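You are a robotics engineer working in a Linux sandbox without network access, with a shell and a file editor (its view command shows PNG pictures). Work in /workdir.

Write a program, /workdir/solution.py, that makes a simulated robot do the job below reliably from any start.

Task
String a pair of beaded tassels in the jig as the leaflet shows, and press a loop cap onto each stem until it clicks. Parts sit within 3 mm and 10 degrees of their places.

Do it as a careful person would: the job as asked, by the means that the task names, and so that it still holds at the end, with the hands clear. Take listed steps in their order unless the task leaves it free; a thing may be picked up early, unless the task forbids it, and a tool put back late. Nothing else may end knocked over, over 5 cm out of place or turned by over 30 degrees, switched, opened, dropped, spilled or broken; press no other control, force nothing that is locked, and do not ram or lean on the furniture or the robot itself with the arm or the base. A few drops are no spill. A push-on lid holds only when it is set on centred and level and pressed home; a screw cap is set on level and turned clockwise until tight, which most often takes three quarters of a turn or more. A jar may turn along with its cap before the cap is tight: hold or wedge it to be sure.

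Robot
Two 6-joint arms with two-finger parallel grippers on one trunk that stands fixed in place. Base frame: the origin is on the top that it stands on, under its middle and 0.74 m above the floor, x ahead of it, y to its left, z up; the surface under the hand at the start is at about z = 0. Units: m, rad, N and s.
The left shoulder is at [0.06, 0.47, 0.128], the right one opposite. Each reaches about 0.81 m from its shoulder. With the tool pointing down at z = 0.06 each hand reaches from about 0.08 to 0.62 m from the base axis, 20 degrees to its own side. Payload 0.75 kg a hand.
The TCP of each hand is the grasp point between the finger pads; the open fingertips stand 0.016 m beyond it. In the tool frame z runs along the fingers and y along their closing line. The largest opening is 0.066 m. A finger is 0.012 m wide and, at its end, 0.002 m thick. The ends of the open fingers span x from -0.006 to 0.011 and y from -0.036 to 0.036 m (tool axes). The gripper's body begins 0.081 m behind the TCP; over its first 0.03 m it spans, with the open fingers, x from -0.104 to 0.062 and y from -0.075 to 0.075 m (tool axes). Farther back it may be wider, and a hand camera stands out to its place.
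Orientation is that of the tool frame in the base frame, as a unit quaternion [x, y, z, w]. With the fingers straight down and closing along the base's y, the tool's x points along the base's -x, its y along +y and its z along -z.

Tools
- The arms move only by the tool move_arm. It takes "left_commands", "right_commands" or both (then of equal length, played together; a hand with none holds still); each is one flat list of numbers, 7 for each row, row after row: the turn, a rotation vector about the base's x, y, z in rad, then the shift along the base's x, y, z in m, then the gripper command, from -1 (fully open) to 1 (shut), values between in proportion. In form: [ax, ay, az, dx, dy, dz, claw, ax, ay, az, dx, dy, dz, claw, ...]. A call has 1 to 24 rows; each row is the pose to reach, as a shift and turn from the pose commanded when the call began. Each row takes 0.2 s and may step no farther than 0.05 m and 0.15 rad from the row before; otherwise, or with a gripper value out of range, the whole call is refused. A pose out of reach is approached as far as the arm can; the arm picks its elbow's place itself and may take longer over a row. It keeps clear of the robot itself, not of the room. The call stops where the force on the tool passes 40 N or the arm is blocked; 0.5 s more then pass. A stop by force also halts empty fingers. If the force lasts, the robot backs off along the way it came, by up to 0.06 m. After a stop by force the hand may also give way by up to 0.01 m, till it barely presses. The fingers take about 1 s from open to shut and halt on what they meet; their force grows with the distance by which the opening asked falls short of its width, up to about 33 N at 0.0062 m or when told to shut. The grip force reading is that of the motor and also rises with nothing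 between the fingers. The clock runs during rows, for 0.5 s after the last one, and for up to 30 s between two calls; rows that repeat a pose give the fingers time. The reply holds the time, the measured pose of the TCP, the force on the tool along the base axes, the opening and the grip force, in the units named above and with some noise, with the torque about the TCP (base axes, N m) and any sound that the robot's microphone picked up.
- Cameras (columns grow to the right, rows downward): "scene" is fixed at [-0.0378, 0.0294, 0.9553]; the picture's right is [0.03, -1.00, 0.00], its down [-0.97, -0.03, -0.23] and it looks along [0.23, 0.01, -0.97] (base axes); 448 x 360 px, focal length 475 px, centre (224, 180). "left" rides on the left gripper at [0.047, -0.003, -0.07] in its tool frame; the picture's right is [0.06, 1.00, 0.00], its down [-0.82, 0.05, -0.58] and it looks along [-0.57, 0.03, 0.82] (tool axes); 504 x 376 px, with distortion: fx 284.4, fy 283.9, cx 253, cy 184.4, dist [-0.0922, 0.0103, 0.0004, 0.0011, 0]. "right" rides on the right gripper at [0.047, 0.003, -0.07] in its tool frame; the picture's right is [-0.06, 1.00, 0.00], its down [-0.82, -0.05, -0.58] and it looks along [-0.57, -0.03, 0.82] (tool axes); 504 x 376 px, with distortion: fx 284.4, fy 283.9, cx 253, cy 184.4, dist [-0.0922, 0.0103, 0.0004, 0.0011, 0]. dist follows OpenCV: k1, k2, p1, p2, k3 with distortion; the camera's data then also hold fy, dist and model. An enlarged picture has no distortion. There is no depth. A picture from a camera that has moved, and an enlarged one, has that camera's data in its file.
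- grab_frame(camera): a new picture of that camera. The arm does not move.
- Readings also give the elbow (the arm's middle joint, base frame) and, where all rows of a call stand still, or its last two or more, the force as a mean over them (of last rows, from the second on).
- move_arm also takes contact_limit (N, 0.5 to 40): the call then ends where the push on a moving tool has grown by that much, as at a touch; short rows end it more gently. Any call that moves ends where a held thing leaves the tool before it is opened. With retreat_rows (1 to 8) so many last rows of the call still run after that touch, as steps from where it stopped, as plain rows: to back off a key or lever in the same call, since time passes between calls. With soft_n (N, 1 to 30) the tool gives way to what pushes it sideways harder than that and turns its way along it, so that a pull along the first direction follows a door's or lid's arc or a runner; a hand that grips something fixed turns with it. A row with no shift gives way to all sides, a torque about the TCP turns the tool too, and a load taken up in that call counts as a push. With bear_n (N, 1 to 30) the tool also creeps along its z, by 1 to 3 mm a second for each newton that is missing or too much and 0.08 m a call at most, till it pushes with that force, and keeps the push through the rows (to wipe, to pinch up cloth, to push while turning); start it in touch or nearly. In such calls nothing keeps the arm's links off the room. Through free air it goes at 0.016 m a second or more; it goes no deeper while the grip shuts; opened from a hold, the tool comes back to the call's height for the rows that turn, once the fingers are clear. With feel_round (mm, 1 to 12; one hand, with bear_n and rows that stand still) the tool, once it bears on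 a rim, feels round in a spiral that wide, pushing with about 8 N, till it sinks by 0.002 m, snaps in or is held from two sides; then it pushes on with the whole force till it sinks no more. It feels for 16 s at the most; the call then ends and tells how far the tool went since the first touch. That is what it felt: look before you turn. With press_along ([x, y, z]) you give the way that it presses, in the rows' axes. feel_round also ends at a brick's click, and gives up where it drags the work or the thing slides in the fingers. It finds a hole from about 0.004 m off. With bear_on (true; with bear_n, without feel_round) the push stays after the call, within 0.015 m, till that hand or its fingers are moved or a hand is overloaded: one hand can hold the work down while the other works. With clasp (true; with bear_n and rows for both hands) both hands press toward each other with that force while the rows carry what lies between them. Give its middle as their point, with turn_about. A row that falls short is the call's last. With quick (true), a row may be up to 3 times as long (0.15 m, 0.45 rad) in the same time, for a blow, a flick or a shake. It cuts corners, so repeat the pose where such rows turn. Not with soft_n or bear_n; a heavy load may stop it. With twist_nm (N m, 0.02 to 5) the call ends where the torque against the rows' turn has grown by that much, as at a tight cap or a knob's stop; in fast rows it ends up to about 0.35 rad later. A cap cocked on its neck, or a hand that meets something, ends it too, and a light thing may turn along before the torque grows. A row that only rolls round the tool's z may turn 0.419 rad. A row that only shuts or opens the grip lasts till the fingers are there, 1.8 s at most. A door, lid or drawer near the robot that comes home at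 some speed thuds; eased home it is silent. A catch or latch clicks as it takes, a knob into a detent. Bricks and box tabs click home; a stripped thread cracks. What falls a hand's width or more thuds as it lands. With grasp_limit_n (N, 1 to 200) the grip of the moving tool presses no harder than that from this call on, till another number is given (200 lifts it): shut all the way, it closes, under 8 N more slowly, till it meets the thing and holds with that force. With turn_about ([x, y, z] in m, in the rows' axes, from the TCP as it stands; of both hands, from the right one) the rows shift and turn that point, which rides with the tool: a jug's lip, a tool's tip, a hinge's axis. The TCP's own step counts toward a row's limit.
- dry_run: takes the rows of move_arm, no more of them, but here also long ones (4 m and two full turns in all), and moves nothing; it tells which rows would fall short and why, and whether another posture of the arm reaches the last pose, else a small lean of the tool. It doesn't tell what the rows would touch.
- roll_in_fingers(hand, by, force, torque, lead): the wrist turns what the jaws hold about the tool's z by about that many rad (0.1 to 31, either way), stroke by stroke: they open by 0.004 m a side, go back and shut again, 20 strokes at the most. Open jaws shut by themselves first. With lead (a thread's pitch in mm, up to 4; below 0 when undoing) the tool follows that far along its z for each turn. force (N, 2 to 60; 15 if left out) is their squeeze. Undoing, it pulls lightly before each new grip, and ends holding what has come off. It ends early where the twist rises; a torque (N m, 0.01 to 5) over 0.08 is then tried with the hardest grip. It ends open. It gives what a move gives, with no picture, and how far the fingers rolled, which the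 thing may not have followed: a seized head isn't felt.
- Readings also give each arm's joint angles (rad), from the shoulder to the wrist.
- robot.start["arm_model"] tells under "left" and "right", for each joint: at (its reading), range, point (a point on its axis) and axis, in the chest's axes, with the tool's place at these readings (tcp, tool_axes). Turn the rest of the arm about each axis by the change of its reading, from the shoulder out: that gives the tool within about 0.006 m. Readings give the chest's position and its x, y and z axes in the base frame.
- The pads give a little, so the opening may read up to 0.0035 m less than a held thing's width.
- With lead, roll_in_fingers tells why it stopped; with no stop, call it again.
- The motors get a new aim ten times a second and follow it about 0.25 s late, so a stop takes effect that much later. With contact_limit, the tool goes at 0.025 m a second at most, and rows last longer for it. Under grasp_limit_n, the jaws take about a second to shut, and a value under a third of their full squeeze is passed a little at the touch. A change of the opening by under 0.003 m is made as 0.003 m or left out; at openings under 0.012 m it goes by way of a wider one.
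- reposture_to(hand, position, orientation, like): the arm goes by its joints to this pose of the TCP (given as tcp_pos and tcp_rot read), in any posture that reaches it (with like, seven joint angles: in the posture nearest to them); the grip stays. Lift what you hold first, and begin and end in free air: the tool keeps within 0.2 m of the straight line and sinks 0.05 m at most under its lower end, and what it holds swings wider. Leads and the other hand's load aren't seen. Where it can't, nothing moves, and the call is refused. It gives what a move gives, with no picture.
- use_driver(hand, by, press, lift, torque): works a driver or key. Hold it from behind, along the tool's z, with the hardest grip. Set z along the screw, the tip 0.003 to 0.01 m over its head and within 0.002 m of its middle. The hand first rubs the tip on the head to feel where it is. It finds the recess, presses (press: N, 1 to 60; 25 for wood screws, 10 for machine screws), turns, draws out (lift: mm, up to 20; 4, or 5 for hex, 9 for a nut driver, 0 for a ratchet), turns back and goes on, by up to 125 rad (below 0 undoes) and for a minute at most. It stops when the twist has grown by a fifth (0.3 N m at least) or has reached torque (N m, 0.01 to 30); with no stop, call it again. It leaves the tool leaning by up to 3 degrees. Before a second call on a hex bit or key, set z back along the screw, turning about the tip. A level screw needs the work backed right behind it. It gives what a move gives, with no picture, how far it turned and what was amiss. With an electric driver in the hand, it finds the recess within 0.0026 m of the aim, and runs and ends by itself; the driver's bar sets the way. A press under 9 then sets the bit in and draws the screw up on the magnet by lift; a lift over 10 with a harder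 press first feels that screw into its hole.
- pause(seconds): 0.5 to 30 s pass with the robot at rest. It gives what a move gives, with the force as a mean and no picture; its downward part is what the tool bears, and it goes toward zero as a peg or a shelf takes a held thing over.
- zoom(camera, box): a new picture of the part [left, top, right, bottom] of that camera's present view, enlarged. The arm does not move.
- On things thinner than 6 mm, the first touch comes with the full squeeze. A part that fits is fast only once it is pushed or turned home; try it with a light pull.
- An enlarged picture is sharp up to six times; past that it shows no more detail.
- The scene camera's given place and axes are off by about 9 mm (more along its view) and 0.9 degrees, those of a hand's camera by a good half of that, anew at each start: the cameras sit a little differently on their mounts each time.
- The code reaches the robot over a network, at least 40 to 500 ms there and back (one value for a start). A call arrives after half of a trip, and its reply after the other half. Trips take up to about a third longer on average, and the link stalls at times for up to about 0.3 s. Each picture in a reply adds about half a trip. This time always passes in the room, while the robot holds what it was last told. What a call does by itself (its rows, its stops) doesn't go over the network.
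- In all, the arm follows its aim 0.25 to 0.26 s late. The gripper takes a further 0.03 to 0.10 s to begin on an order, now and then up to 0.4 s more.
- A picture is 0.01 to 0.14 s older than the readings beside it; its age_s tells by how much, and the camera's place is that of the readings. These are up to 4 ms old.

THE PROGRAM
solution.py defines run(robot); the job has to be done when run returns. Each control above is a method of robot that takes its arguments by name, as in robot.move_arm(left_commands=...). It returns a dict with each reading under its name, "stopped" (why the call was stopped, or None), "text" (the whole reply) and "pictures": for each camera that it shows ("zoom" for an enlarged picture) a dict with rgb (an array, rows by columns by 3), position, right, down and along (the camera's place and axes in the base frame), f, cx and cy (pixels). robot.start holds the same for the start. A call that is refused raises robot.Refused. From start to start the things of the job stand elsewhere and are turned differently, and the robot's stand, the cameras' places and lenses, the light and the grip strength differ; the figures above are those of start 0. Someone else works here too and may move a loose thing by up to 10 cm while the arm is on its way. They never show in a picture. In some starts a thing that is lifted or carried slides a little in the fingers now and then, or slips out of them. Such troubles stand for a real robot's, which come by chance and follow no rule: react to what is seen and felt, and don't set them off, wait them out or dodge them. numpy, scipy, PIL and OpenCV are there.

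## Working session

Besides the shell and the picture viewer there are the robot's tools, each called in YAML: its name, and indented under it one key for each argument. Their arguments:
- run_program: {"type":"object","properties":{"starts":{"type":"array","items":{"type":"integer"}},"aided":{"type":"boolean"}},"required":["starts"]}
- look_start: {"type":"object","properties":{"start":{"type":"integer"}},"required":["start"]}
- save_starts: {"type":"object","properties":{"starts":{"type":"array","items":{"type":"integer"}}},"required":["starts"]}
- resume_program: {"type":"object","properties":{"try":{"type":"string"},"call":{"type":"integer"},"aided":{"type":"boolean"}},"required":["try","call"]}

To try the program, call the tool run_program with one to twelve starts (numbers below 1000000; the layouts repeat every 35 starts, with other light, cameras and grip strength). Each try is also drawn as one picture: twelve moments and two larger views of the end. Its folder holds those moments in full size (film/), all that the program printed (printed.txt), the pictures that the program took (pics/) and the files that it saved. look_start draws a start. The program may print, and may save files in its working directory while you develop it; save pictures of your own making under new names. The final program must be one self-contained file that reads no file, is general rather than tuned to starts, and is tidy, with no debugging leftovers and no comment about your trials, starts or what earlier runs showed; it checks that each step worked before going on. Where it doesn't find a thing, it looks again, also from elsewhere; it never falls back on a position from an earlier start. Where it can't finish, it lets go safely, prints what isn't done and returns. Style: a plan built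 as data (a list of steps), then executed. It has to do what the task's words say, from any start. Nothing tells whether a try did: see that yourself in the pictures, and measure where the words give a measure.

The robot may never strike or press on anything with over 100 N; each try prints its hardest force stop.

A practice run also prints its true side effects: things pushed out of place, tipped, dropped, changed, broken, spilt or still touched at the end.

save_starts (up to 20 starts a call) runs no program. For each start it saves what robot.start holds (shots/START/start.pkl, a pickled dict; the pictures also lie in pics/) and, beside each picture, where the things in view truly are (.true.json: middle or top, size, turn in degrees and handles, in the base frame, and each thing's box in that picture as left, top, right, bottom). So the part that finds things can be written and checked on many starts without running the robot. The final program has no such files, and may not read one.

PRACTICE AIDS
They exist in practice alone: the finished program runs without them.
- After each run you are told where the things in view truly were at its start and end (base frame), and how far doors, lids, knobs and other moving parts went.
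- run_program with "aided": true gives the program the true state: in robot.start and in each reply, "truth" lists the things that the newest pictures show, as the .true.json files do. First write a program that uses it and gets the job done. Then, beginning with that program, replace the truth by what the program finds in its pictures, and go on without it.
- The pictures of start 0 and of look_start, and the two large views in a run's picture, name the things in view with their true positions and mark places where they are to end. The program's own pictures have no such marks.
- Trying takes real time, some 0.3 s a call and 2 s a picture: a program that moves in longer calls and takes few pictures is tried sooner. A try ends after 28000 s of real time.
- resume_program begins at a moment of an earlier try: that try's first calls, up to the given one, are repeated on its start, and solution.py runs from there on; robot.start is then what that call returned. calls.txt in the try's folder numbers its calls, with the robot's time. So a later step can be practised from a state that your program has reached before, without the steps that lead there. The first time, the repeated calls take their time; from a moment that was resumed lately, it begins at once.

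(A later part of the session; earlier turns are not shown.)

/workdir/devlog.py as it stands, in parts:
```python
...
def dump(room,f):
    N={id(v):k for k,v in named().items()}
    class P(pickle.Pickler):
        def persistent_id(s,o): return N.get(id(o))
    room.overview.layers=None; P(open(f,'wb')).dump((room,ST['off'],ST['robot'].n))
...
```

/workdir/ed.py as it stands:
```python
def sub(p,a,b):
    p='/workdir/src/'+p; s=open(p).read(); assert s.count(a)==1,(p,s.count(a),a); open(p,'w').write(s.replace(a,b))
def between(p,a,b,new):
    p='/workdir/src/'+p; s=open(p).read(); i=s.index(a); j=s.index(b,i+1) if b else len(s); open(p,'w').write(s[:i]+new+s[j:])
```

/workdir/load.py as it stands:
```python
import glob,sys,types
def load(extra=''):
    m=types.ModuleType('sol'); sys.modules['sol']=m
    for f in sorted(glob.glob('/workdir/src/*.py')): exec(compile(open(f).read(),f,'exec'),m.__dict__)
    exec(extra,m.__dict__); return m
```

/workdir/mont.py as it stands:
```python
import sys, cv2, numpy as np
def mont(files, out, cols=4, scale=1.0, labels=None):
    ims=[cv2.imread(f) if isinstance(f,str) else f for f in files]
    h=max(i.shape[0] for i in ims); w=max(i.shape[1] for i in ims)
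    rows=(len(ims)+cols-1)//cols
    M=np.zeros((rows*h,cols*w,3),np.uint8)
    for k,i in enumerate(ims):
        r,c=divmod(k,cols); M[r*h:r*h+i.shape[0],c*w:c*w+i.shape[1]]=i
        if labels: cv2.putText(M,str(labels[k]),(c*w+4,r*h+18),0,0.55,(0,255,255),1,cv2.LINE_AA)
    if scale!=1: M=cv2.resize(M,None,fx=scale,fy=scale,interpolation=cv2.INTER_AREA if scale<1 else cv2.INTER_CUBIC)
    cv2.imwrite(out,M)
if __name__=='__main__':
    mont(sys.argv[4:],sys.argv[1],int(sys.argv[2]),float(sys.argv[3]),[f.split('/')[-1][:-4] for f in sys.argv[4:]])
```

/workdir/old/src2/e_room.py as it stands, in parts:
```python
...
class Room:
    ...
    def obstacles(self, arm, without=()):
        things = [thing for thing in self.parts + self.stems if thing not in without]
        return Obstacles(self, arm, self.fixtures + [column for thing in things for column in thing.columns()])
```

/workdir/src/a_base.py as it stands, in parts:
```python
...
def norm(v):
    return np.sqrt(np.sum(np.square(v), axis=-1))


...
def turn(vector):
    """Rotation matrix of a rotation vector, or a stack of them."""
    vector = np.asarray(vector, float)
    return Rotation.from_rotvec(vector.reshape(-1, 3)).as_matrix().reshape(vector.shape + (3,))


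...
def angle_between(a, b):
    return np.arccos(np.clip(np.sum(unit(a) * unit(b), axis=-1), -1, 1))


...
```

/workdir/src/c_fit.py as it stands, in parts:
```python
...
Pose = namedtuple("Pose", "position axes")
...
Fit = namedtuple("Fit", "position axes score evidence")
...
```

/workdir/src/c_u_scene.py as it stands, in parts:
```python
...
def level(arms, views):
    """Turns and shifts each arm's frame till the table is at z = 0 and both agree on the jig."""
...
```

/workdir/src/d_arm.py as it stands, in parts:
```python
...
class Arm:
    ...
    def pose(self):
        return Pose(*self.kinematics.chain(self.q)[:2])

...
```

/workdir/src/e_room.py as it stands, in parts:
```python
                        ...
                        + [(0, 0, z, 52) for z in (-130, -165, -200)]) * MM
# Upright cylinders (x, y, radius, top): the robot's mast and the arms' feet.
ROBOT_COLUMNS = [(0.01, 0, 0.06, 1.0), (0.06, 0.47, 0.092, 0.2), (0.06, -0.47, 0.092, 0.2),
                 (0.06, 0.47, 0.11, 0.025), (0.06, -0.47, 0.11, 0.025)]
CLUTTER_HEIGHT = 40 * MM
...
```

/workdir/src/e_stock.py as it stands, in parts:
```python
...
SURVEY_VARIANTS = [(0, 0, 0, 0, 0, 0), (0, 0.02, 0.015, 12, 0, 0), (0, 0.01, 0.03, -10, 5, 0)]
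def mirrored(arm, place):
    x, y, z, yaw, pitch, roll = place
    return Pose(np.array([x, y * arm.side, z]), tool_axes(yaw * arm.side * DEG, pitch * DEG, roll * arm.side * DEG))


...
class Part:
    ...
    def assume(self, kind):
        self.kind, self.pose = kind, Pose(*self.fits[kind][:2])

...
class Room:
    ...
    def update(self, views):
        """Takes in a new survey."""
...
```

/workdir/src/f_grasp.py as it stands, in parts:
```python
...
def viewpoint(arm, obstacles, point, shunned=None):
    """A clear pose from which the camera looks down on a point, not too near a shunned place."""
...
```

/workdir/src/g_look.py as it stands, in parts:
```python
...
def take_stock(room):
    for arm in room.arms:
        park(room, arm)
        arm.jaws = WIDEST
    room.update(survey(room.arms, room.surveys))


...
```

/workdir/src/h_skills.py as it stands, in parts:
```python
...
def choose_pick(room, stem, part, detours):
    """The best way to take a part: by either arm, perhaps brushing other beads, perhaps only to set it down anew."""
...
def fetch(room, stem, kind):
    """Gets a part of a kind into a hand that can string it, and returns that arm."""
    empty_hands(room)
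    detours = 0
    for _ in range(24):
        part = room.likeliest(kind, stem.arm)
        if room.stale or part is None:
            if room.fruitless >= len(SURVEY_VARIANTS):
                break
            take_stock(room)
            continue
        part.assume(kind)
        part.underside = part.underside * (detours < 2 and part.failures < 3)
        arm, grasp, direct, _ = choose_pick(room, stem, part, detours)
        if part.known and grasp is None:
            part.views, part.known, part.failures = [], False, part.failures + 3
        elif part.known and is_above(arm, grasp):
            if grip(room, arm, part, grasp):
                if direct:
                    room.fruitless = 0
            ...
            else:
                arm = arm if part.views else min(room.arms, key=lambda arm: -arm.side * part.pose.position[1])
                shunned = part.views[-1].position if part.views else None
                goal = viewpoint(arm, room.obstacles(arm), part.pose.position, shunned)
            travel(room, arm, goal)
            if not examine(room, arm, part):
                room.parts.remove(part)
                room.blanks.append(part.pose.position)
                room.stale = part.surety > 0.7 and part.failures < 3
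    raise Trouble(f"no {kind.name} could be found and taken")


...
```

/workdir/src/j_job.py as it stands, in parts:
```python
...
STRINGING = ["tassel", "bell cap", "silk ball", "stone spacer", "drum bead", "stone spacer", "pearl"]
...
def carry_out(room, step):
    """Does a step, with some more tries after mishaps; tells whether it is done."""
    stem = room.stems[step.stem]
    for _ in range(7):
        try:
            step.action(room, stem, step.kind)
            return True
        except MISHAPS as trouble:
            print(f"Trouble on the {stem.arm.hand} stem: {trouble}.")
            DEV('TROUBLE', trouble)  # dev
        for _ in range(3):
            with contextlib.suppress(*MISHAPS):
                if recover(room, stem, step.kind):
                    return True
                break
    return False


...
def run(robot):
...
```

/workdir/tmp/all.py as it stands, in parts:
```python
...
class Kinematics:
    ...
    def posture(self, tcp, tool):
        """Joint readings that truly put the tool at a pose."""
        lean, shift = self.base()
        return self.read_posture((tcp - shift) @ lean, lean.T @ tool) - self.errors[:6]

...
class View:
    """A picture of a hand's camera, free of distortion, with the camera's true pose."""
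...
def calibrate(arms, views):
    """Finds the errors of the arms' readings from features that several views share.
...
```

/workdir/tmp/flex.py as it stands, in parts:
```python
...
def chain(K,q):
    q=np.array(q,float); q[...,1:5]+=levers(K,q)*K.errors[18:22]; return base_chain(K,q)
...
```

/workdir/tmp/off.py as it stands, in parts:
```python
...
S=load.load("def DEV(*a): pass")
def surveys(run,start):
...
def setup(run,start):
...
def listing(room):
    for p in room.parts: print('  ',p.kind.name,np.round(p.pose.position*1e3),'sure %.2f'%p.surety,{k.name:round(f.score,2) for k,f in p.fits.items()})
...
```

```bash
cd /workdir && export PYTHONPATH=.:tmp:$PYTHONPATH && cat > tmp/e.py <<'EOF'
import ed
ed.sub('e_room.py','''# Upright cylinders (x, y, radius, top): the robot's mast and the arms' feet.
ROBOT_COLUMNS = [(0.01, 0, 0.06, 1.0), (0.06, 0.47, 0.092, 0.2), (0.06, -0.47, 0.092, 0.2),
                 (0.06, 0.47, 0.11, 0.025), (0.06, -0.47, 0.11, 0.025)]''','''# Upright cylinders (x, y, radius, top): the robot's mast, its shoulders, and the space that it keeps round its feet.
ROBOT_COLUMNS = [(0.01, 0, 0.06, 1.0), (0.06, 0.47, 0.092, 0.2), (0.06, -0.47, 0.092, 0.2),
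                 (0.06, 0.47, 0.116, 0.08), (0.06, -0.47, 0.116, 0.08)]''')
ed.sub('h_skills.py','''        if room.stale or part is None:
            if room.fruitless >= len(SURVEY_VARIANTS):
                break
            take_stock(room)
            continue
''','''        if (room.stale or part is None) and room.fruitless < len(SURVEY_VARIANTS):
            take_stock(room)
            continue
        if part is None:
            break
''')
ed.sub('h_skills.py','''room.stale = part.surety > 0.7 and part.failures < 3''','''room.stale = part.surety > 0.7 and part.failures < 3 and not room.fruitless''')
ed.sub('j_job.py','''    stem = room.stems[step.stem]
''','''    stem, room.fruitless = room.stems[step.stem], 0
''')
EOF
python3 tmp/e.py; cat > tmp/t244.py <<'EOF'
from off import *
import time
room,views,later=setup('044_start244',244)
room.update(later[0])
for a in room.arms:
    a.q=a.kinematics.posture(*S.mirrored(a,S.PARKED)); a.jaws=0.03; a.pose=(lambda a=a: S.Pose(*a.kinematics.chain(a.q)[:2]))
K=S.KINDS
for st in room.stems: st.strung=[K[n] for n in S.STRINGING[:5]]
room.parts=[p for p in room.parts if p.surety>0.65]
part=min(room.parts,key=lambda p:S.norm(p.pose.position-[0.05,0.329,0]))
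for kind in (K['stone spacer'],K['pearl'],K['silk ball']):
  for r in (0.19,0.17,0.15,0.141,0.13):
    line=[]
    for az in (-95,-70,-45,-20):
        pos=np.r_[0.06+r*np.cos(az*S.DEG),0.47+r*np.sin(az*S.DEG),kind.foot]
        part.fits={kind:S.Fit(pos,np.eye(3),1,1)}; part.assume(kind); part.known=True; part.off_pin=S.X
        pk=S.choose_pick(room,room.stems[0],part,0)
        try: S.viewpoint(room.arms[0],room.obstacles(room.arms[0]),pos); v='v'
        except S.Trouble: v='NOVIEW'
        line.append((pk.arm.hand[0],round(float(pk.cost),1),pk.direct,None if pk.grasp is None else round(float(S.angle_between(pk.grasp.tool.axes[:,2],-S.UP)/S.DEG)),v))
    print(kind.name,r,line)
EOF
python3 tmp/t244.py
```

```text
agree [np.int64(1660), np.int64(1233)]
stone spacer 0.19 [('l', 3.2, True, 0, 'v'), ('l', 3.1, True, 0, 'v'), ('l', inf, False, None, 'v'), ('l', 3.1, True, 0, 'v')]
stone spacer 0.17 [('l', 3.2, True, 0, 'v'), ('l', 3.1, True, 0, 'v'), ('l', inf, False, None, 'v'), ('l', 3.1, True, 0, 'v')]
stone spacer 0.15 [('l', 4.0, True, 10, 'v'), ('l', 3.9, True, 10, 'v'), ('l', 4.9, True, 20, 'v'), ('l', 3.9, True, 10, 'v')]
stone spacer 0.141 [('l', 4.4, True, 15, 'v'), ('l', 4.4, True, 15, 'v'), ('l', 4.4, True, 15, 'v'), ('l', 4.4, True, 15, 'v')]
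stone spacer 0.13 [('l', 5.7, True, 25, 'v'), ('l', 5.7, True, 25, 'v'), ('l', 5.7, True, 25, 'v'), ('l', 5.7, True, 25, 'v')]
pearl 0.19 [('l', 1.7, True, 0, 'v'), ('l', 1.6, True, 0, 'v'), ('l', 27.9, True, 0, 'v'), ('l', 1.6, True, 0, 'v')]
pearl 0.17 [('l', 1.7, True, 5, 'v'), ('l', 1.6, True, 0, 'v'), ('l', 26.9, True, 5, 'v'), ('l', 1.6, True, 0, 'v')]
pearl 0.15 [('l', 1.8, True, 10, 'v'), ('l', 1.8, True, 10, 'v'), ('l', 2.7, True, 20, 'v'), ('l', 1.8, True, 10, 'v')]
pearl 0.141 [('l', 2.0, True, 15, 'v'), ('l', 2.0, True, 15, 'v'), ('l', 2.1, True, 15, 'v'), ('l', 2.0, True, 15, 'v')]
pearl 0.13 [('l', 2.7, True, 20, 'v'), ('l', 2.6, True, 20, 'v'), ('l', 2.5, True, 20, 'v'), ('l', 2.6, True, 20, 'v')]
silk ball 0.19 [('l', 0.7, True, 0, 'v'), ('l', 0.6, True, 0, 'v'), ('l', 4.7, True, 0, 'v'), ('l', 0.6, True, 0, 'v')]
silk ball 0.17 [('l', 0.7, True, 0, 'v'), ('l', 0.6, True, 0, 'v'), ('l', 4.6, True, 0, 'v'), ('l', 0.6, True, 0, 'v')]
silk ball 0.15 [('l', 0.9, True, 10, 'v'), ('l', 0.8, True, 10, 'v'), ('l', 1.4, True, 20, 'v'), ('l', 0.8, True, 10, 'v')]
silk ball 0.141 [('l', 1.1, True, 15, 'v'), ('l', 1.0, True, 15, 'v'), ('l', 1.1, True, 15, 'v'), ('l', 1.0, True, 15, 'v')]
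silk ball 0.13 [('l', 1.5, True, 25, 'v'), ('l', 1.4, True, 25, 'v'), ('l', 1.4, True, 25, 'v'), ('l', 1.4, True, 25, 'v')]
```

```bash
cd /workdir && python3 - <<'EOF'
import glob,re
for d in sorted(glob.glob('runs/0[34]*_start*')):
    try: calls=[l.split() for l in open(d+'/calls.txt')]
    except Exception: continue
    if len(calls)<300: continue
    g=[int(c[0]) for c in calls if c[-1]=='grab_frame']
    # surveys
    sv=[];i=0
    while i<len(g):
        j=i
        while j+1<len(g) and g[j+1]-g[j]<=3: j+=1
        if j-i>=20: sv.append((g[i],j-i+1))
        i=j+1
    if len(sv)>1: print(d,len(calls),sv[1:])
EOF
```

```text
runs/035_start102 581 [(430, 24)]
runs/035_start104 813 [(298, 24), (550, 24), (622, 24), (697, 24), (736, 24), (776, 24)]
runs/035_start106 693 [(234, 24), (302, 24), (500, 24)]
runs/035_start109 798 [(474, 24), (548, 24), (621, 24), (692, 24)]
runs/035_start119 631 [(313, 24)]
runs/036_start137 742 [(470, 24), (524, 24), (584, 24)]
runs/036_start139 697 [(292, 24), (474, 24)]
runs/036_start141 631 [(554, 24)]
runs/036_start154 599 [(262, 24)]
runs/036_start166 740 [(527, 24)]
runs/036_start174 623 [(531, 24)]
runs/037_start210 633 [(517, 24), (556, 24), (596, 24)]
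runs/037_start211 642 [(108, 24), (438, 24)]
runs/037_start215 560 [(298, 24)]
runs/037_start216 590 [(43, 24)]
runs/037_start218 569 [(444, 24)]
runs/037_start219 651 [(432, 24)]
runs/043_start224 647 [(514, 24)]
runs/043_start232 739 [(285, 24)]
runs/043_start233 680 [(464, 24)]
runs/044_start235 706 [(46, 24), (501, 24)]
runs/044_start238 591 [(419, 24)]
runs/044_start244 607 [(415, 24), (463, 24), (519, 24)]
```

```bash
cd /workdir && export PYTHONPATH=.:tmp:$PYTHONPATH && P=runs/044_start235/pics; ls $P | awk -F_ '$1>=36 && $1<=60' | grep png | tr '\n' ' '; ls $P | awk -F_ '$1>=84 && $1<=107' | grep png | tr '\n' ' '; cat > tmp/t235.py <<'EOF'
from off import *
room,views,later=setup('044_start235',235)
listing(room); print([np.round(b.position*1e3) for b in room.boards])
EOF
python3 tmp/t235.py; sed -n 38,50p runs/044_start235/calls.txt | tr '\n' ';'
```

```text
037_left.png 038_right.png 040_left.png 041_right.png 048_left.png 054_left.png 055_right.png 057_left.png 058_right.png 085_left.png 086_right.png 088_left.png 089_right.png 091_left.png 092_right.png 099_right.png 106_zoom.png agree [np.int64(2144), np.int64(1317)]
   silk ball [333. 216.  14.] sure 1.00 {'tassel': np.float64(0.17), 'silk ball': np.float64(0.63)}
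   silk ball [ 174. -126.   10.] sure 1.00 {'tassel': np.float64(0.16), 'silk ball': np.float64(0.52)}
   tassel [305. 265.  38.] sure 1.00 {'tassel': np.float64(0.49), 'silk ball': np.float64(0.39)}
   tassel [ 308. -279.   38.] sure 1.00 {'tassel': np.float64(0.44), 'silk ball': np.float64(0.35)}
   bell cap [232. 203.  13.] sure 1.00 {'bell cap': np.float64(0.48), 'loop cap': np.float64(0.24)}
   spare bead [250. 152.  17.] sure 1.00 {'spare bead': np.float64(0.54)}
   stone spacer [314. 141.  13.] sure 1.00 {'stone spacer': np.float64(0.46), 'pearl': np.float64(0.32)}
   stone spacer [ 255. -214.   11.] sure 1.00 {'stone spacer': np.float64(0.48), 'pearl': np.float64(0.33)}
   stone spacer [ 328. -150.   11.] sure 1.00 {'stone spacer': np.float64(0.45), 'pearl': np.float64(0.33)}
   pearl [106. 232.   7.] sure 0.98 {'stone spacer': np.float64(0.26), 'pearl': np.float64(0.39)}
   pearl [ 205. -302.   14.] sure 0.97 {'stone spacer': np.float64(0.31), 'pearl': np.float64(0.43)}
   stone spacer [387. 109.   9.] sure 0.96 {'stone spacer': np.float64(0.4), 'pearl': np.float64(0.28)}
   bell cap [ 161. -181.    8.] sure 0.90 {'bell cap': np.float64(0.36), 'loop cap': np.float64(0.22)}
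   stone spacer [162. 216.   9.] sure 0.74 {'stone spacer': np.float64(0.3), 'pearl': np.float64(0.27)}
   loop cap [ 218. -221.   12.] sure 0.73 {'bell cap': np.float64(0.17), 'loop cap': np.float64(0.29)}
   loop cap [163. 134.  10.] sure 0.68 {'bell cap': np.float64(0.21), 'loop cap': np.float64(0.27)}
   drum bead [222. 266.  19.] sure 0.66 {'drum bead': np.float64(0.26)}
   spare bead [ 256. -166.   17.] sure 0.64 {'spare bead': np.float64(0.25)}
   drum bead [ 260. -288.   18.] sure 0.56 {'drum bead': np.float64(0.22)}
   stone spacer [291.  85.  18.] sure 0.40 {'stone spacer': np.float64(0.24), 'pearl': np.float64(0.23)}
   pearl [231. -86.  17.] sure 0.36 {'stone spacer': np.float64(0.17), 'pearl': np.float64(0.19)}
[array([ 251., -224.,    8.]), array([249., 209.,   8.])]
38 37.9 s move_arm;39 38.9 s move_arm;40 41.4 s move_arm;41 75.0 s move_arm;42 75.2 s grab_frame;43 80.2 s move_arm;44 82.6 s move_arm;45 86.0 s move_arm;46 86.2 s grab_frame;47 86.4 s grab_frame;48 88.9 s move_arm;49 89.0 s grab_frame;50 89.2 s grab_frame;
```

```bash
cd /workdir && P=runs/044_start235/pics; python3 mont.py tmp/m.png 3 1 $P/048_left.png $P/099_right.png $P/152_left.png
```

```text
(no output)
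```

View /workdir/tmp/m.png

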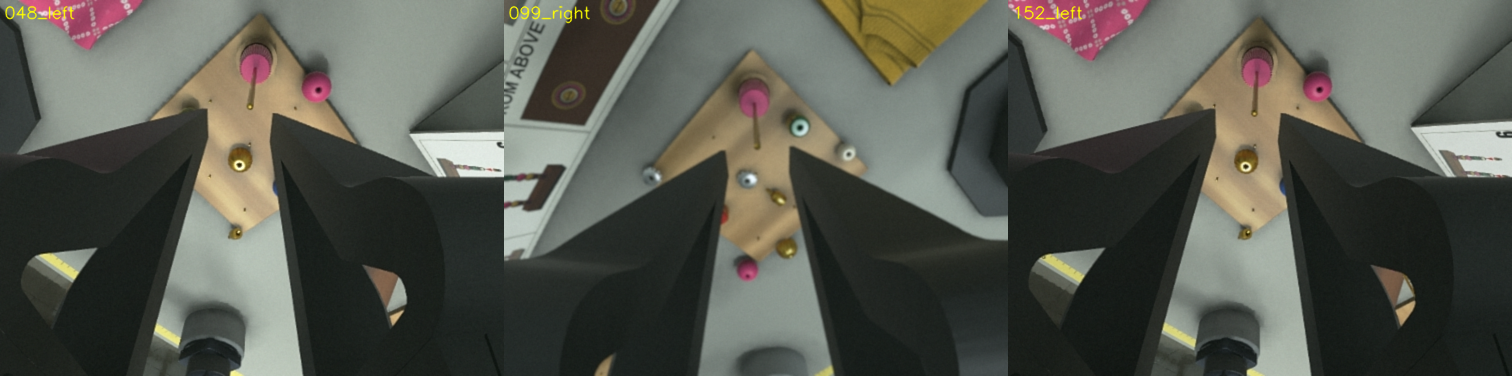

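```bash
cd /workdir && export PYTHONPATH=.:tmp:$PYTHONPATH && cat src/c_things.py src/c_fit.py | sed -n 1,320p
```

```text
# ---------------------------------------------------------------- the things

def bore(z, depth=1.2):
    """The rims of the countersunk hole in a top face."""
    return [circle(3.1, z, 0, 0.15), circle(1.9, z - depth, -15, 0.6)]


def bead(profile, edges):
    """A shape with two like ends, from its upper half."""
    return Shape([revolved(profile + [(r, -z) for r, z in profile])], edges + [upturned(e) for e in edges])


def wire(edges, thickness):
    """Both sides of a wire that runs along some edges."""
    return [edges + np.eye(11)[10] * side * thickness / 2 * MM for side in (-1, 1)]


def standing(ring, z):
    """A flat ring set up in the plane of x and z, without the part that is sunk in its holder."""
    ring = ring[:, [0, 2, 1, 3, 5, 4, 6, 8, 7, 9, 10]]
    return ring[ring[:, 2] > 0.8 * ring[:, 2].min()] + np.eye(11)[2] * z


def rod(length):
    """The end of a stem, with its origin at the tip, which counts more than its sides."""
    end = revolved(arc(1.2, 1.2, -90, 90, -1.2))
    return Shape([np.vstack([end, end - UP * length]), end, end], spacing=0.4 * MM)


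def block(size, edges=()):
    """A box with its origin in the middle of its top."""
    corners = np.array([(1, 1, 0), (-1, 1, 0), (-1, -1, 0), (1, -1, 0)]) * size / 2
    rim = [[*(a + (b - a) * share), *unit(b - a), *UP, 0, 0]
           for a, b in zip(corners, np.roll(corners, 1, 0)) for share in np.linspace(0.05, 0.95, 25)]
    return Shape([np.vstack([corners, corners - UP * size[2]])], [np.array(rim), *edges], 8 * MM)


BOARD_SIZE, PIN_PITCH, PIN_TOP = np.array([164, 164, 8]) * MM, 56 * MM, 15 * MM
JIG_SIZE, SOCKET_OFFSET = np.array([170, 70, 40]) * MM, 50 * MM
LEAFLET_SIZE = np.array([0.3, 0.42, 0.31])
TASSEL_LENGTH, SOCKET_DEPTH, CAP_DEPTH, LOOP_HEIGHT = 164 * MM, 26 * MM, 7.4 * MM, 11.4 * MM

BOARD = block(BOARD_SIZE)
JIG = block(JIG_SIZE, [circle(radius, 1.5, 0, 0, 24, x) for radius in (14.4, 17.2) for x in (-50, 50)])
SOCKET = Shape([], [circle(radius, 1.5, 0, 0, 48) for radius in (14.4, 17.2)])
TASSEL = Shape([revolved([(13, -31), (11.5, 10)]), revolved([(8.8, 17), (11.3, 24.4), (10, 31.2)]),
                revolved([(1.2, 43), (1.2, 132.2), (0.6, 133)])], [circle(10, 31.2, 20, 0)], 2 * MM)
TASSEL_OUTLINE = Shape([revolved([(13, -31), (12.4, 0), (11.55, 24.4), (10.25, 31.2)])])
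BELL = Shape([revolved([(12.8, -7.3), (12.6, -3.8), (12.1, -0.9), (11.3, 1.6), (10.1, 3.8), (8.6, 5.7), (6, 7.8)])],
             [*bore(7.8, 1.5), upturned(circle(12.8, 5.7, 45, 0.72, 32)), upturned(circle(1.9, -6, 0, 0.7))])
BALL = bead(arc(13, 13, 0, 61.5), bore(11.4))
SPACER = bead([(9.6, 0), (8.9, 3.9), (3.1, 4.6)], bore(4.6) + [circle(8.9, 3.9, 50, -0.3, 32)])
DRUM = bead([(10.2, 6), (7, 11)], bore(11) + [circle(7, 11, 25, -0.1, 24), *wire(circle(10, 6, 80, 0.1, 24), 1)])
PEARL = bead(arc(8.5, 8.5, 0, 55.5), bore(7) + [circle(4.8, 7, 15, 0.1)])
CAP = Shape([revolved([(6.1, -7), (6.4, -6.5), (6.4, 3.8), (4, 7)])],
            [circle(4, 7, 20, 0.1), upturned(circle(6.2, 7, 45, 0.72, 24)), upturned(circle(2.5, 7, 0, 0.2))])
LOOPED_CAP = Shape(CAP.bodies, [CAP.edges, *wire(standing(circle(4.1, count=24), LOOP_HEIGHT), 1.8)])

# width: across the jaws; hold: how far up its axis it is gripped; foot: how far its lower face lies under
# its origin; rise: how much it adds to the string; span: how far it reaches from its origin.
Kind = namedtuple("Kind", "name colour shape width hold foot rise span two_ended")
KINDS = {name: Kind(name, colour, shape, *np.multiply(sizes, MM), two_ended)
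         for name, colour, shape, sizes, two_ended in [
             ("tassel", "pink", TASSEL, (2.4, 87, 31, 62.2, 133), False),
             ("bell cap", "brass", BELL, (25, -3, 8, 15.8, 15), False),
             ("silk ball", "pink", BALL, (26, 0, 11.3, 22.6, 13), True),
             ("stone spacer", "plain", SPACER, (18.5, 0, 4.5, 9, 10), True),
             ("drum bead", "green", DRUM, (20.5, 0, 11, 22, 13), True),
             ("pearl", "plain", PEARL, (17, 0, 7, 14, 9), True),
             ("loop cap", "brass", CAP, (12.8, 0, 7, 0, 17), False),
             ("spare bead", "other", BALL, (26, 0, 11.5, 23, 13), True)]}


def shows_flat(view, ball):
    """Tells whether a view shows the rim of a silk ball's flat underside on the end that a pose has up."""
    spokes = heading(np.arange(192) * 2 * np.pi / 192)[:, None] * np.arange(4.9, 7.45, 0.1)[:, None] * MM
    pixels = view.pixels(ball.position + (spokes + UP * KINDS["silk ball"].foot) @ ball.axes.T)
    tones = np.log(sample(np.float32(view.rgb).mean(2), pixels) + 25).reshape(16, 12, -1).mean(1)
    tones = ndimage.uniform_filter1d(tones, 3)
    steps = tones[:, 12:-6] - tones[:, 6:-12] - (tones[:, 18:] - tones[:, :-18]) / 3
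    facing = angle_between(ball.axes[:, 2], view.position - ball.position) < 35 * DEG
    return facing and np.median(np.abs(steps), 0).max() > 0.022


def tints(rgb):
    """Lightness, red over green and green over blue, as logarithms."""
    r, g, b = np.moveaxis(np.log(rgb + np.float32(4)), -1, 0)
    return np.stack([(r + g + b) / 3 - np.log(124), r - g, g - b], -1)


def colour_masks(tint):
    red, yellow = tint[..., 1], tint[..., 2]
    masks = {"pink": (red > 0.5) & (yellow < -0.1), "green": (red < -0.25) & (yellow > 0),
             "brass": (np.abs(red - 0.2) < 0.25) & (yellow > 0.5)}
    masks["other"] = (np.hypot(red, yellow) > 0.55) & ~np.any(list(masks.values()), 0)
    return masks


def table_colour(colours):
    tint = norm(tints(colours)[:, 1:])
    return np.median(colours[tint <= np.percentile(tint, 40)], axis=0) + 1


def pink_silhouette(view, grey):
    """The same view showing only where it is pink, with fringes and narrow gaps closed."""
    tint, view = tints(view.rgb * (120 / grey)), copy.copy(view)
    pink = np.uint8(cv2.GaussianBlur(tint[..., 1] - tint[..., 2], (0, 0), 1) > 0.28)
    pink = cv2.morphologyEx(pink, cv2.MORPH_CLOSE, cv2.getStructuringElement(cv2.MORPH_ELLIPSE, (21, 21)))
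    view.rgb = cv2.GaussianBlur(np.dstack([100 + 50 * pink] * 3), (0, 0), 1.5)
    return view


def colour_at(view, grey, centre, radius):
    """The name of the colour that prevails round a point, given how the camera sees grey."""
    spots = centre + radius * grid(*[np.linspace(-0.5, 0.5, 12)] * 2) @ view.axes.T[:2]
    masks = colour_masks(tints(sample(view.rgb, view.pixels(spots[None]))[0] * (120 / grey)))
    shown = view.shows(spots, 0)
    counts = {"plain": 0.3 * max(shown.sum(), 30), **{colour: mask[shown].sum() for colour, mask in masks.items()}}
    return max(counts, key=counts.get)


# ---------------------------------------------------------------- fitting shapes to pictures

Pose = namedtuple("Pose", "position axes")
# score: the share of a shape's edges that were found; evidence: how many more than chance would give.
Fit = namedtuple("Fit", "position axes score evidence")
CHANCE = 0.25


def circle(radius, z=0.0, lean=0.0, least=-2.0, count=16, x=0.0):
    """A rim, in mm, that shows where the camera's direction meets its leaning normal by least."""
    out = heading(np.arange(count) * 2 * np.pi / count)
    return np.c_[(out * radius + [x, 0, z]) * MM, np.cross(UP, out),
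                 UP * np.cos(lean * DEG) + out * np.sin(lean * DEG), np.full(count, least), np.zeros(count)]


def upturned(edges):
    return edges * ([1, -1, -1] * 3 + [1, 1])


def revolved(profile):
    """Points of a convex body turned from a profile of radii and heights in mm."""
    return np.vstack([circle(radius, z, count=36)[:, :3] for radius, z in profile])


def arc(radius, height, first, last, middle=0.0):
    angles = np.linspace(first, last, 2 + int((last - first) / 11)) * DEG
    return list(zip(radius * np.cos(angles), middle + height * np.sin(angles)))


class Shape:
    """Convex bodies, which show by their outlines, and edges.

    An edge's row holds a point, the tangent, a normal, how much that must face the camera,
    and the radius of the wire whose side it is."""

    def __init__(self, bodies, edges=(), spacing=1.2 * MM):
        self.bodies, self.edges, self.spacing = bodies, np.vstack([np.zeros((0, 11)), *edges]), spacing
        self.points = np.vstack([*bodies, self.edges[:, :3]])
        self.extent, self.radius = norm(self.points).max(), norm(self.points[:, :2]).max()

    def outline(self, pose, view):
        """Points on the edges that a view shows, and their normals in its picture."""
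        edges = self.edges
        points = pose.position + edges[:, :3] @ pose.axes.T
        rays, tangents = unit(view.position - points), edges[:, 3:6] @ pose.axes.T
        points = points + unit(np.cross(tangents, rays)) * edges[:, 10:]
        shown = np.sum(rays * (edges[:, 6:9] @ pose.axes.T), 1) > edges[:, 9]
        points, tangents = [points[shown]], [tangents[shown]]
        for body in self.bodies:
            body = pose.position + body @ pose.axes.T
            hull = cv2.convexHull(view.pixels(body).astype(np.float32), returnPoints=False)[:, 0]
            loop = body[np.r_[hull, hull[0]]]
            steps = np.diff(loop, axis=0)
            way = np.r_[0, np.cumsum(norm(np.cross(steps, unit(loop[1:] - view.position))))]
            marks = np.arange(self.spacing / 2, way[-1], self.spacing)
            points.append(np.stack([np.interp(marks, way, column) for column in loop.T], 1))
            tangents.append(steps[np.searchsorted(way, marks) - 1])
        points, tangents = np.vstack(points), np.vstack(tangents)
        flat = np.einsum("nij,nj->ni", view.shift_rates(points), tangents)
        return points, unit(flat[:, ::-1] * [1, -1])


def patch(view, point, radius, held=False):
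    """The surroundings of a point as a view of their own, with a field of their edges.

    The field holds the cosine and sine of twice each edge's direction, times its strength."""
    own, along = copy.copy(view), unit(point - view.position)
    distance, right = norm(point - view.position), unit(np.cross(view.axes[:, 1], along))
    sharpness = view.f / view.depth(point)
    own.scale = min(1.6 * sharpness, 6 / MM, 200 / radius)
    size = 2 * int(radius * own.scale) + 1
    own.axes, own.f = np.c_[right, np.cross(along, right), along], own.scale * distance
    own.centre, own.point, own.held = np.full(2, size // 2, float), point, held
    warp = view.lens() @ view.axes.T @ own.axes @ np.linalg.inv(own.lens())
    flags = cv2.INTER_CUBIC | cv2.WARP_INVERSE_MAP
    smooth = cv2.GaussianBlur(view.rgb, (0, 0), max(0.3, 0.4 * sharpness / own.scale))
    own.rgb = cv2.warpPerspective(smooth, warp, (size, size), flags=flags, borderMode=cv2.BORDER_REPLICATE)
    free = np.ones(view.rgb.shape[:2], np.uint8) if held else view.free(0.7 * MM)
    own.open = cv2.warpPerspective(free, warp, (size, size), flags=cv2.WARP_INVERSE_MAP)
    channels = np.float32([[0.33, 0.34, 0.33], [1, -1, 0], [0.5, 0.5, -1]])
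    tones = cv2.GaussianBlur(cv2.transform(np.log(own.rgb + np.float32(25)), channels), (0, 0), 1.0)
    dx, dy = (cv2.Sobel(tones, cv2.CV_32F, *order, scale=1 / 8) for order in ((1, 0), (0, 1)))
    twice = np.dstack([(dx * dx - dy * dy).sum(2), 2 * (dx * dy).sum(2)])
    strength, angle = np.sqrt(norm(twice)), np.arctan2(twice[..., 1], twice[..., 0]) / 2
    here = np.indices((size, size))[::-1].transpose(1, 2, 0)
    step = np.dstack([np.cos(angle), np.sin(angle)])
    crest = (strength >= sample(strength, here + step)) & (strength >= sample(strength, here - step))
    weight = crest * own.open * strength ** 2 / (strength ** 2 + 0.014 ** 2) * np.abs(step).max(2)
    own.field = (unit(twice) * weight[..., None]).astype(np.float32)
    return own


def nearest_edges(view, pixels, normals, width):
    """For each pixel: how far along its normal a like edge lies, and how surely there is one."""
    offsets = np.linspace(-2.5, 2.5, 2 * int(2.5 * width + 2) + 1) * width
    found = sample(view.field, pixels[:, None] + offsets[:, None] * normals[:, None])
    twice = np.c_[normals[:, 0] ** 2 - normals[:, 1] ** 2, 2 * normals[:, 0] * normals[:, 1]]
    likeness = np.maximum(np.einsum("nki,ni->nk", found, twice), 0) ** 3 / (np.sum(found ** 2, -1) + 1e-6)
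    likeness *= np.exp(-0.5 * (offsets / width) ** 2) * (offsets[1] - offsets[0])
    total = likeness.sum(1)
    return likeness @ offsets / (total + 1e-6), np.minimum(total, 1)


def fit(shape, guess, patches, widths=(1.2, 0.8, 0.6, 0.4, 0.3, 0.25, 0.25), leeway=(4 * MM, 20 * DEG), pivot=0.0):
    """Draws a shape onto the edges in the patches, looking for them within each width (mm) in turn.

    leeway tells how far the guess may be off, in shift at the height of the pivot and in turn."""
    position, axes = guess[:2]
    spread = np.r_[np.broadcast_to(leeway[0], 3), np.broadcast_to(leeway[1], 3), [0.3 * MM] * 2 * len(patches)]
    slips = np.zeros((len(patches), 2))
    for width in widths:
        strayed = np.r_[position - guess.position, turn_of(axes @ guess.axes.T), slips.ravel()]
        strayed[:3] += (axes[:, 2] - guess.axes[:, 2]) * pivot
        prior = np.eye(len(spread))
        prior[:3, 3:6] = np.cross(np.eye(3), axes[:, 2] * pivot).T
        rows, values, found, sought = [prior / spread[:, None]], [-strayed / spread], 0, 1e-6
        for n, view in enumerate(patches):
            points, normals = shape.outline(Pose(position, axes), view)
            pixels = view.pixels(points) + slips[n] * view.scale
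            reach = max(width * MM * view.scale, 1.0)
            offsets, surety = nearest_edges(view, pixels, normals, reach)
            rates = np.einsum("ni,nij->nj", normals, view.shift_rates(points))
            row = np.zeros((len(points), len(spread)))
            row[:, :6] = np.c_[rates, np.cross(points - position, rates)]
            row[:, 6 + 2 * n:8 + 2 * n] = normals * view.scale
            weight = np.sqrt(surety) / reach
            rows.append(row * weight[:, None])
            values.append(1.2 * offsets * weight)
            found += surety.sum()
            sought += np.maximum(sample(view.open, pixels[None]), 0.3).sum()
        rows = np.vstack(rows)
        step = np.linalg.solve(rows.T @ rows, rows.T @ np.concatenate(values))
        position, axes, slips = position + step[:3], turn(step[3:6]) @ axes, slips + step[6:].reshape(-1, 2)
    return Fit(position, axes, found / sought, found - CHANCE * sought)


def distinct(orientations, scores, keep):
    """The rows of the best few orientations whose z axes lie well apart."""
    rows = []
    for i in np.argsort(-scores):
        if len(rows) < keep and all(orientations[i][:, 2] @ orientations[j][:, 2] < 0.95 for j in rows):
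            rows.append(i)
    return rows


def search(shape, patches, orientations, leeway, keep=5, offsets=0.0):
    """The likeliest poses near the point that the patches surround, each orientation with its offset from it."""
    centres = patches[0].point + np.broadcast_to(offsets, (len(orientations), 3))
    shifts = grid(*[np.linspace(-reach, reach, 1 + 2 * min(10, int(reach / (0.6 * MM)))) for reach in leeway])
    scores = np.zeros((len(orientations), len(shifts)))
    for view in patches:
        shrink = min(1.0, 2.5 / MM / view.scale, 50 / (shape.extent * view.scale))
        field = cv2.resize(cv2.GaussianBlur(view.field, (0, 0), 1.2 / shrink), None, fx=shrink, fy=shrink)
        half = int(1.3 * shape.extent * view.scale * shrink) + 2
        field = cv2.copyMakeBorder(field, half, half, half, half, cv2.BORDER_CONSTANT)
        for row, centre, axes in zip(scores, centres, orientations):
            points, normals = shape.outline(Pose(centre, axes), view)
            spots = np.clip(np.round((view.pixels(points) - view.pixels(centre)) * shrink), -half, half)
            template = np.zeros((2 * half + 1, 2 * half + 1, 2), np.float32)
            np.add.at(template, tuple((half + spots.astype(int)).T[::-1]),
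                      np.c_[normals[:, 0] ** 2 - normals[:, 1] ** 2, 2 * normals[:, 0] * normals[:, 1]])
            places = ((view.pixels(centre + shifts) + 0.5) * shrink - 0.5)[None]
            matches = sample(cv2.matchTemplate(field, template, cv2.TM_CCORR), places)[0]
            row += matches / shrink / np.sqrt(len(points))
    return [Pose(centres[i] + shifts[scores[i].argmax()], orientations[i])
            for i in distinct(orientations, scores.max(1), keep)]


def best_fit(shape, guesses, patches, **options):
    return max((fit(shape, guess, patches, **options) for guess in guesses), key=lambda found: found.evidence)


def search_rims(shape, found, patches, keep=4):
    """Poses of a bead, with its middle where it was found, that are turned so that its rims show best."""
    orientations, scores = found.axes @ directions(4000, 0), 0
    points, tangents, normals = (shape.edges[:, i:i + 3] @ orientations.transpose(0, 2, 1) for i in (0, 3, 6))
    for view in patches:
        middle, blur = fit(shape, found, [view], (0.6, 0.4, 0.3)).position, max(0.3 * MM * view.scale, 0.8)
        x, y = np.moveaxis(unit(tangents @ view.axes[:, :2]), -1, 0)
        field = sample(cv2.GaussianBlur(view.field, (0, 0), blur) * blur * 2.5, view.pixels(middle + points))
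        likeness = field[..., 0] * (y * y - x * x) - field[..., 1] * 2 * x * y
        scores += np.sum((likeness - CHANCE / 2) * (normals @ unit(view.position - middle) > shape.edges[:, 9]), 1)
    return [Pose(found.position, orientations[i]) for i in distinct(orientations, scores, keep)]


def directions(count, lowest=-1.0):
    """Orientations whose z axes spread evenly from straight up down to a height of lowest."""
    z = np.linspace(1, lowest, count)
    return swing(UP, heading(np.arange(count) * 2.39996) * np.sqrt(1 - z ** 2)[:, None] + UP * z[:, None])
```

save_starts:
  starts: [222,223,224,226,227,228,229,230,231,234,236,237,238,239,240,241,242,243,245]

```text
shots/222: start.pkl, pics/000_scene.true.json, pics/000_right.true.json, pics/000_left.true.json
shots/223: start.pkl, pics/000_scene.true.json, pics/000_right.true.json, pics/000_left.true.json
shots/224: start.pkl, pics/000_scene.true.json, pics/000_right.true.json, pics/000_left.true.json
shots/226: start.pkl, pics/000_scene.true.json, pics/000_right.true.json, pics/000_left.true.json
shots/227: start.pkl, pics/000_scene.true.json, pics/000_right.true.json, pics/000_left.true.json
shots/228: start.pkl, pics/000_scene.true.json, pics/000_right.true.json, pics/000_left.true.json
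shots/229: start.pkl, pics/000_scene.true.json, pics/000_right.true.json, pics/000_left.true.json
shots/230: start.pkl, pics/000_scene.true.json, pics/000_right.true.json, pics/000_left.true.json
shots/231: start.pkl, pics/000_scene.true.json, pics/000_right.true.json, pics/000_left.true.json
shots/234: start.pkl, pics/000_scene.true.json, pics/000_right.true.json, pics/000_left.true.json
shots/236: start.pkl, pics/000_scene.true.json, pics/000_right.true.json, pics/000_left.true.json
shots/237: start.pkl, pics/000_scene.true.json, pics/000_right.true.json, pics/000_left.true.json
shots/238: start.pkl, pics/000_scene.true.json, pics/000_right.true.json, pics/000_left.true.json
shots/239: start.pkl, pics/000_scene.true.json, pics/000_right.true.json, pics/000_left.true.json
shots/240: start.pkl, pics/000_scene.true.json, pics/000_right.true.json, pics/000_left.true.json
shots/241: start.pkl, pics/000_scene.true.json, pics/000_right.true.json, pics/000_left.true.json
shots/242: start.pkl, pics/000_scene.true.json, pics/000_right.true.json, pics/000_left.true.json
shots/243: start.pkl, pics/000_scene.true.json, pics/000_right.true.json, pics/000_left.true.json
shots/245: start.pkl, pics/000_scene.true.json, pics/000_right.true.json, pics/000_left.true.json
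```

```bash
cd /workdir && export PYTHONPATH=.:tmp:$PYTHONPATH && ls tmp/cal | tr '\n' ' '; ls tmp/*.py | tr '\n' ' '; grep -l "tmp/cal" tmp/*.py
```

```text
035_start100.pkl 035_start100.tas 035_start102.pkl 035_start102.tas 035_start103.pkl 035_start103.tas 035_start104.pkl 035_start104.tas 035_start105.pkl 035_start105.tas 035_start106.pkl 035_start106.tas 035_start109.pkl 035_start109.tas 035_start114.pkl 035_start114.tas 035_start116.pkl 035_start116.tas 035_start119.pkl 035_start119.tas 035_start121.pkl 035_start121.tas 035_start131.pkl 035_start131.tas 036_start137.pkl 036_start137.tas 036_start139.pkl 036_start139.tas 036_start140.pkl 036_start140.tas 036_start141.pkl 036_start141.tas 036_start144.pkl 036_start144.tas 036_start149.pkl 036_start149.tas 036_start154.pkl 036_start154.tas 036_start156.pkl 036_start156.tas 036_start166.pkl 036_start166.tas 036_start172.pkl 036_start172.tas 036_start174.pkl 036_start174.tas 036_start179.pkl 036_start179.tas 037_start210.pkl 037_start211.pkl 037_start212.pkl 037_start213.pkl 037_start214.pkl 037_start215.pkl 037_start216.pkl 037_start217.pkl 037_start218.pkl 037_start219.pkl 037_start220.pkl 037_start221.pkl tmp/all.py tmp/cache.py tmp/cnt.py tmp/e.py tmp/ends.py tmp/flex.py tmp/jig.py tmp/jig2.py tmp/jm.py tmp/mkround.py tmp/off.py tmp/path.py tmp/pins.py tmp/pr.py tmp/pr2.py tmp/pr3.py tmp/pr4.py tmp/pr5.py tmp/seq.py tmp/sl.py tmp/stops.py tmp/t.py tmp/t1.py tmp/t2.py tmp/t210.py tmp/t216.py tmp/t216b.py tmp/t221.py tmp/t235.py tmp/t244.py tmp/t3.py tmp/t4.py tmp/t5.py tmp/t6.py tmp/t65.py tmp/t67.py tmp/t69.py tmp/t69b.py tmp/t7.py tmp/t8.py tmp/tb.py tmp/tb2.py tmp/tball.py tmp/tblock.py tmp/tends.py tmp/tflat.py tmp/tilts.py tmp/tiperr.py tmp/troom.py tmp/tround.py tmp/tstat.py tmp/ttas.py tmp/ttas2.py tmp/ttas3.py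 tmp/v1.py tmp/wedge.py tmp/cache.py
tmp/off.py
tmp/ttas.py
tmp/ttas2.py
tmp/ttas3.py
```

```bash
cd /workdir && export PYTHONPATH=.:tmp:$PYTHONPATH && cat tmp/cache.py; cat > tmp/cache2.py <<'EOF'
from off import *
import os
from multiprocessing import Pool
def one(run):
    if os.path.exists(f'tmp/cal/{run}.pkl'): return
    s=int(run.split('start')[1]); st,kin,sv=surveys(run,s)
    views=[S.View(p,k,0.0659) for p,k in sv[0]]; models=[kin[h] for h in S.HANDS]
    feats,ag=S.calibrate(models,views); before=[m.errors.copy() for m in models]
    motion=S.level(models,views)
    pickle.dump((before,[m.errors.copy() for m in models],feats@S.turn(motion[:3]).T+motion[3:]),open(f'tmp/cal/{run}.pkl','wb'))
if __name__=='__main__':
    cv2.setNumThreads(1)
    with Pool(2) as p: p.map(one,[d[5:] for d in sorted(glob.glob('runs/04[34]_start*'))],1)
EOF
time OMP_NUM_THREADS=1 OPENBLAS_NUM_THREADS=1 python3 tmp/cache2.py
```

```text
from off import *
import os
for d in sorted(glob.glob('runs/03[5-9]*')+glob.glob('runs/04*'))[int(sys.argv[1])::2]:
    run=d[5:]; s=int(run.split('start')[1])
    if os.path.exists(f'tmp/cal/{run}.pkl') or not os.path.exists(f'shots/{s}'): continue
    st,kin,sv=surveys(run,s)
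    views=[S.View(p,k,0.0659) for p,k in sv[0]]
    models=[kin[h] for h in S.HANDS]
    feats,ag=S.calibrate(models,views)
    before=[m.errors.copy() for m in models]
    motion=S.level(models,views)
    pickle.dump((before,[m.errors.copy() for m in models],feats@S.turn(motion[:3]).T+motion[3:]),open(f'tmp/cal/{run}.pkl','wb'))
    print(run,ag,len(sv),flush=True)
real	1m34.729s
user	3m0.798s
sys	0m3.612s
```

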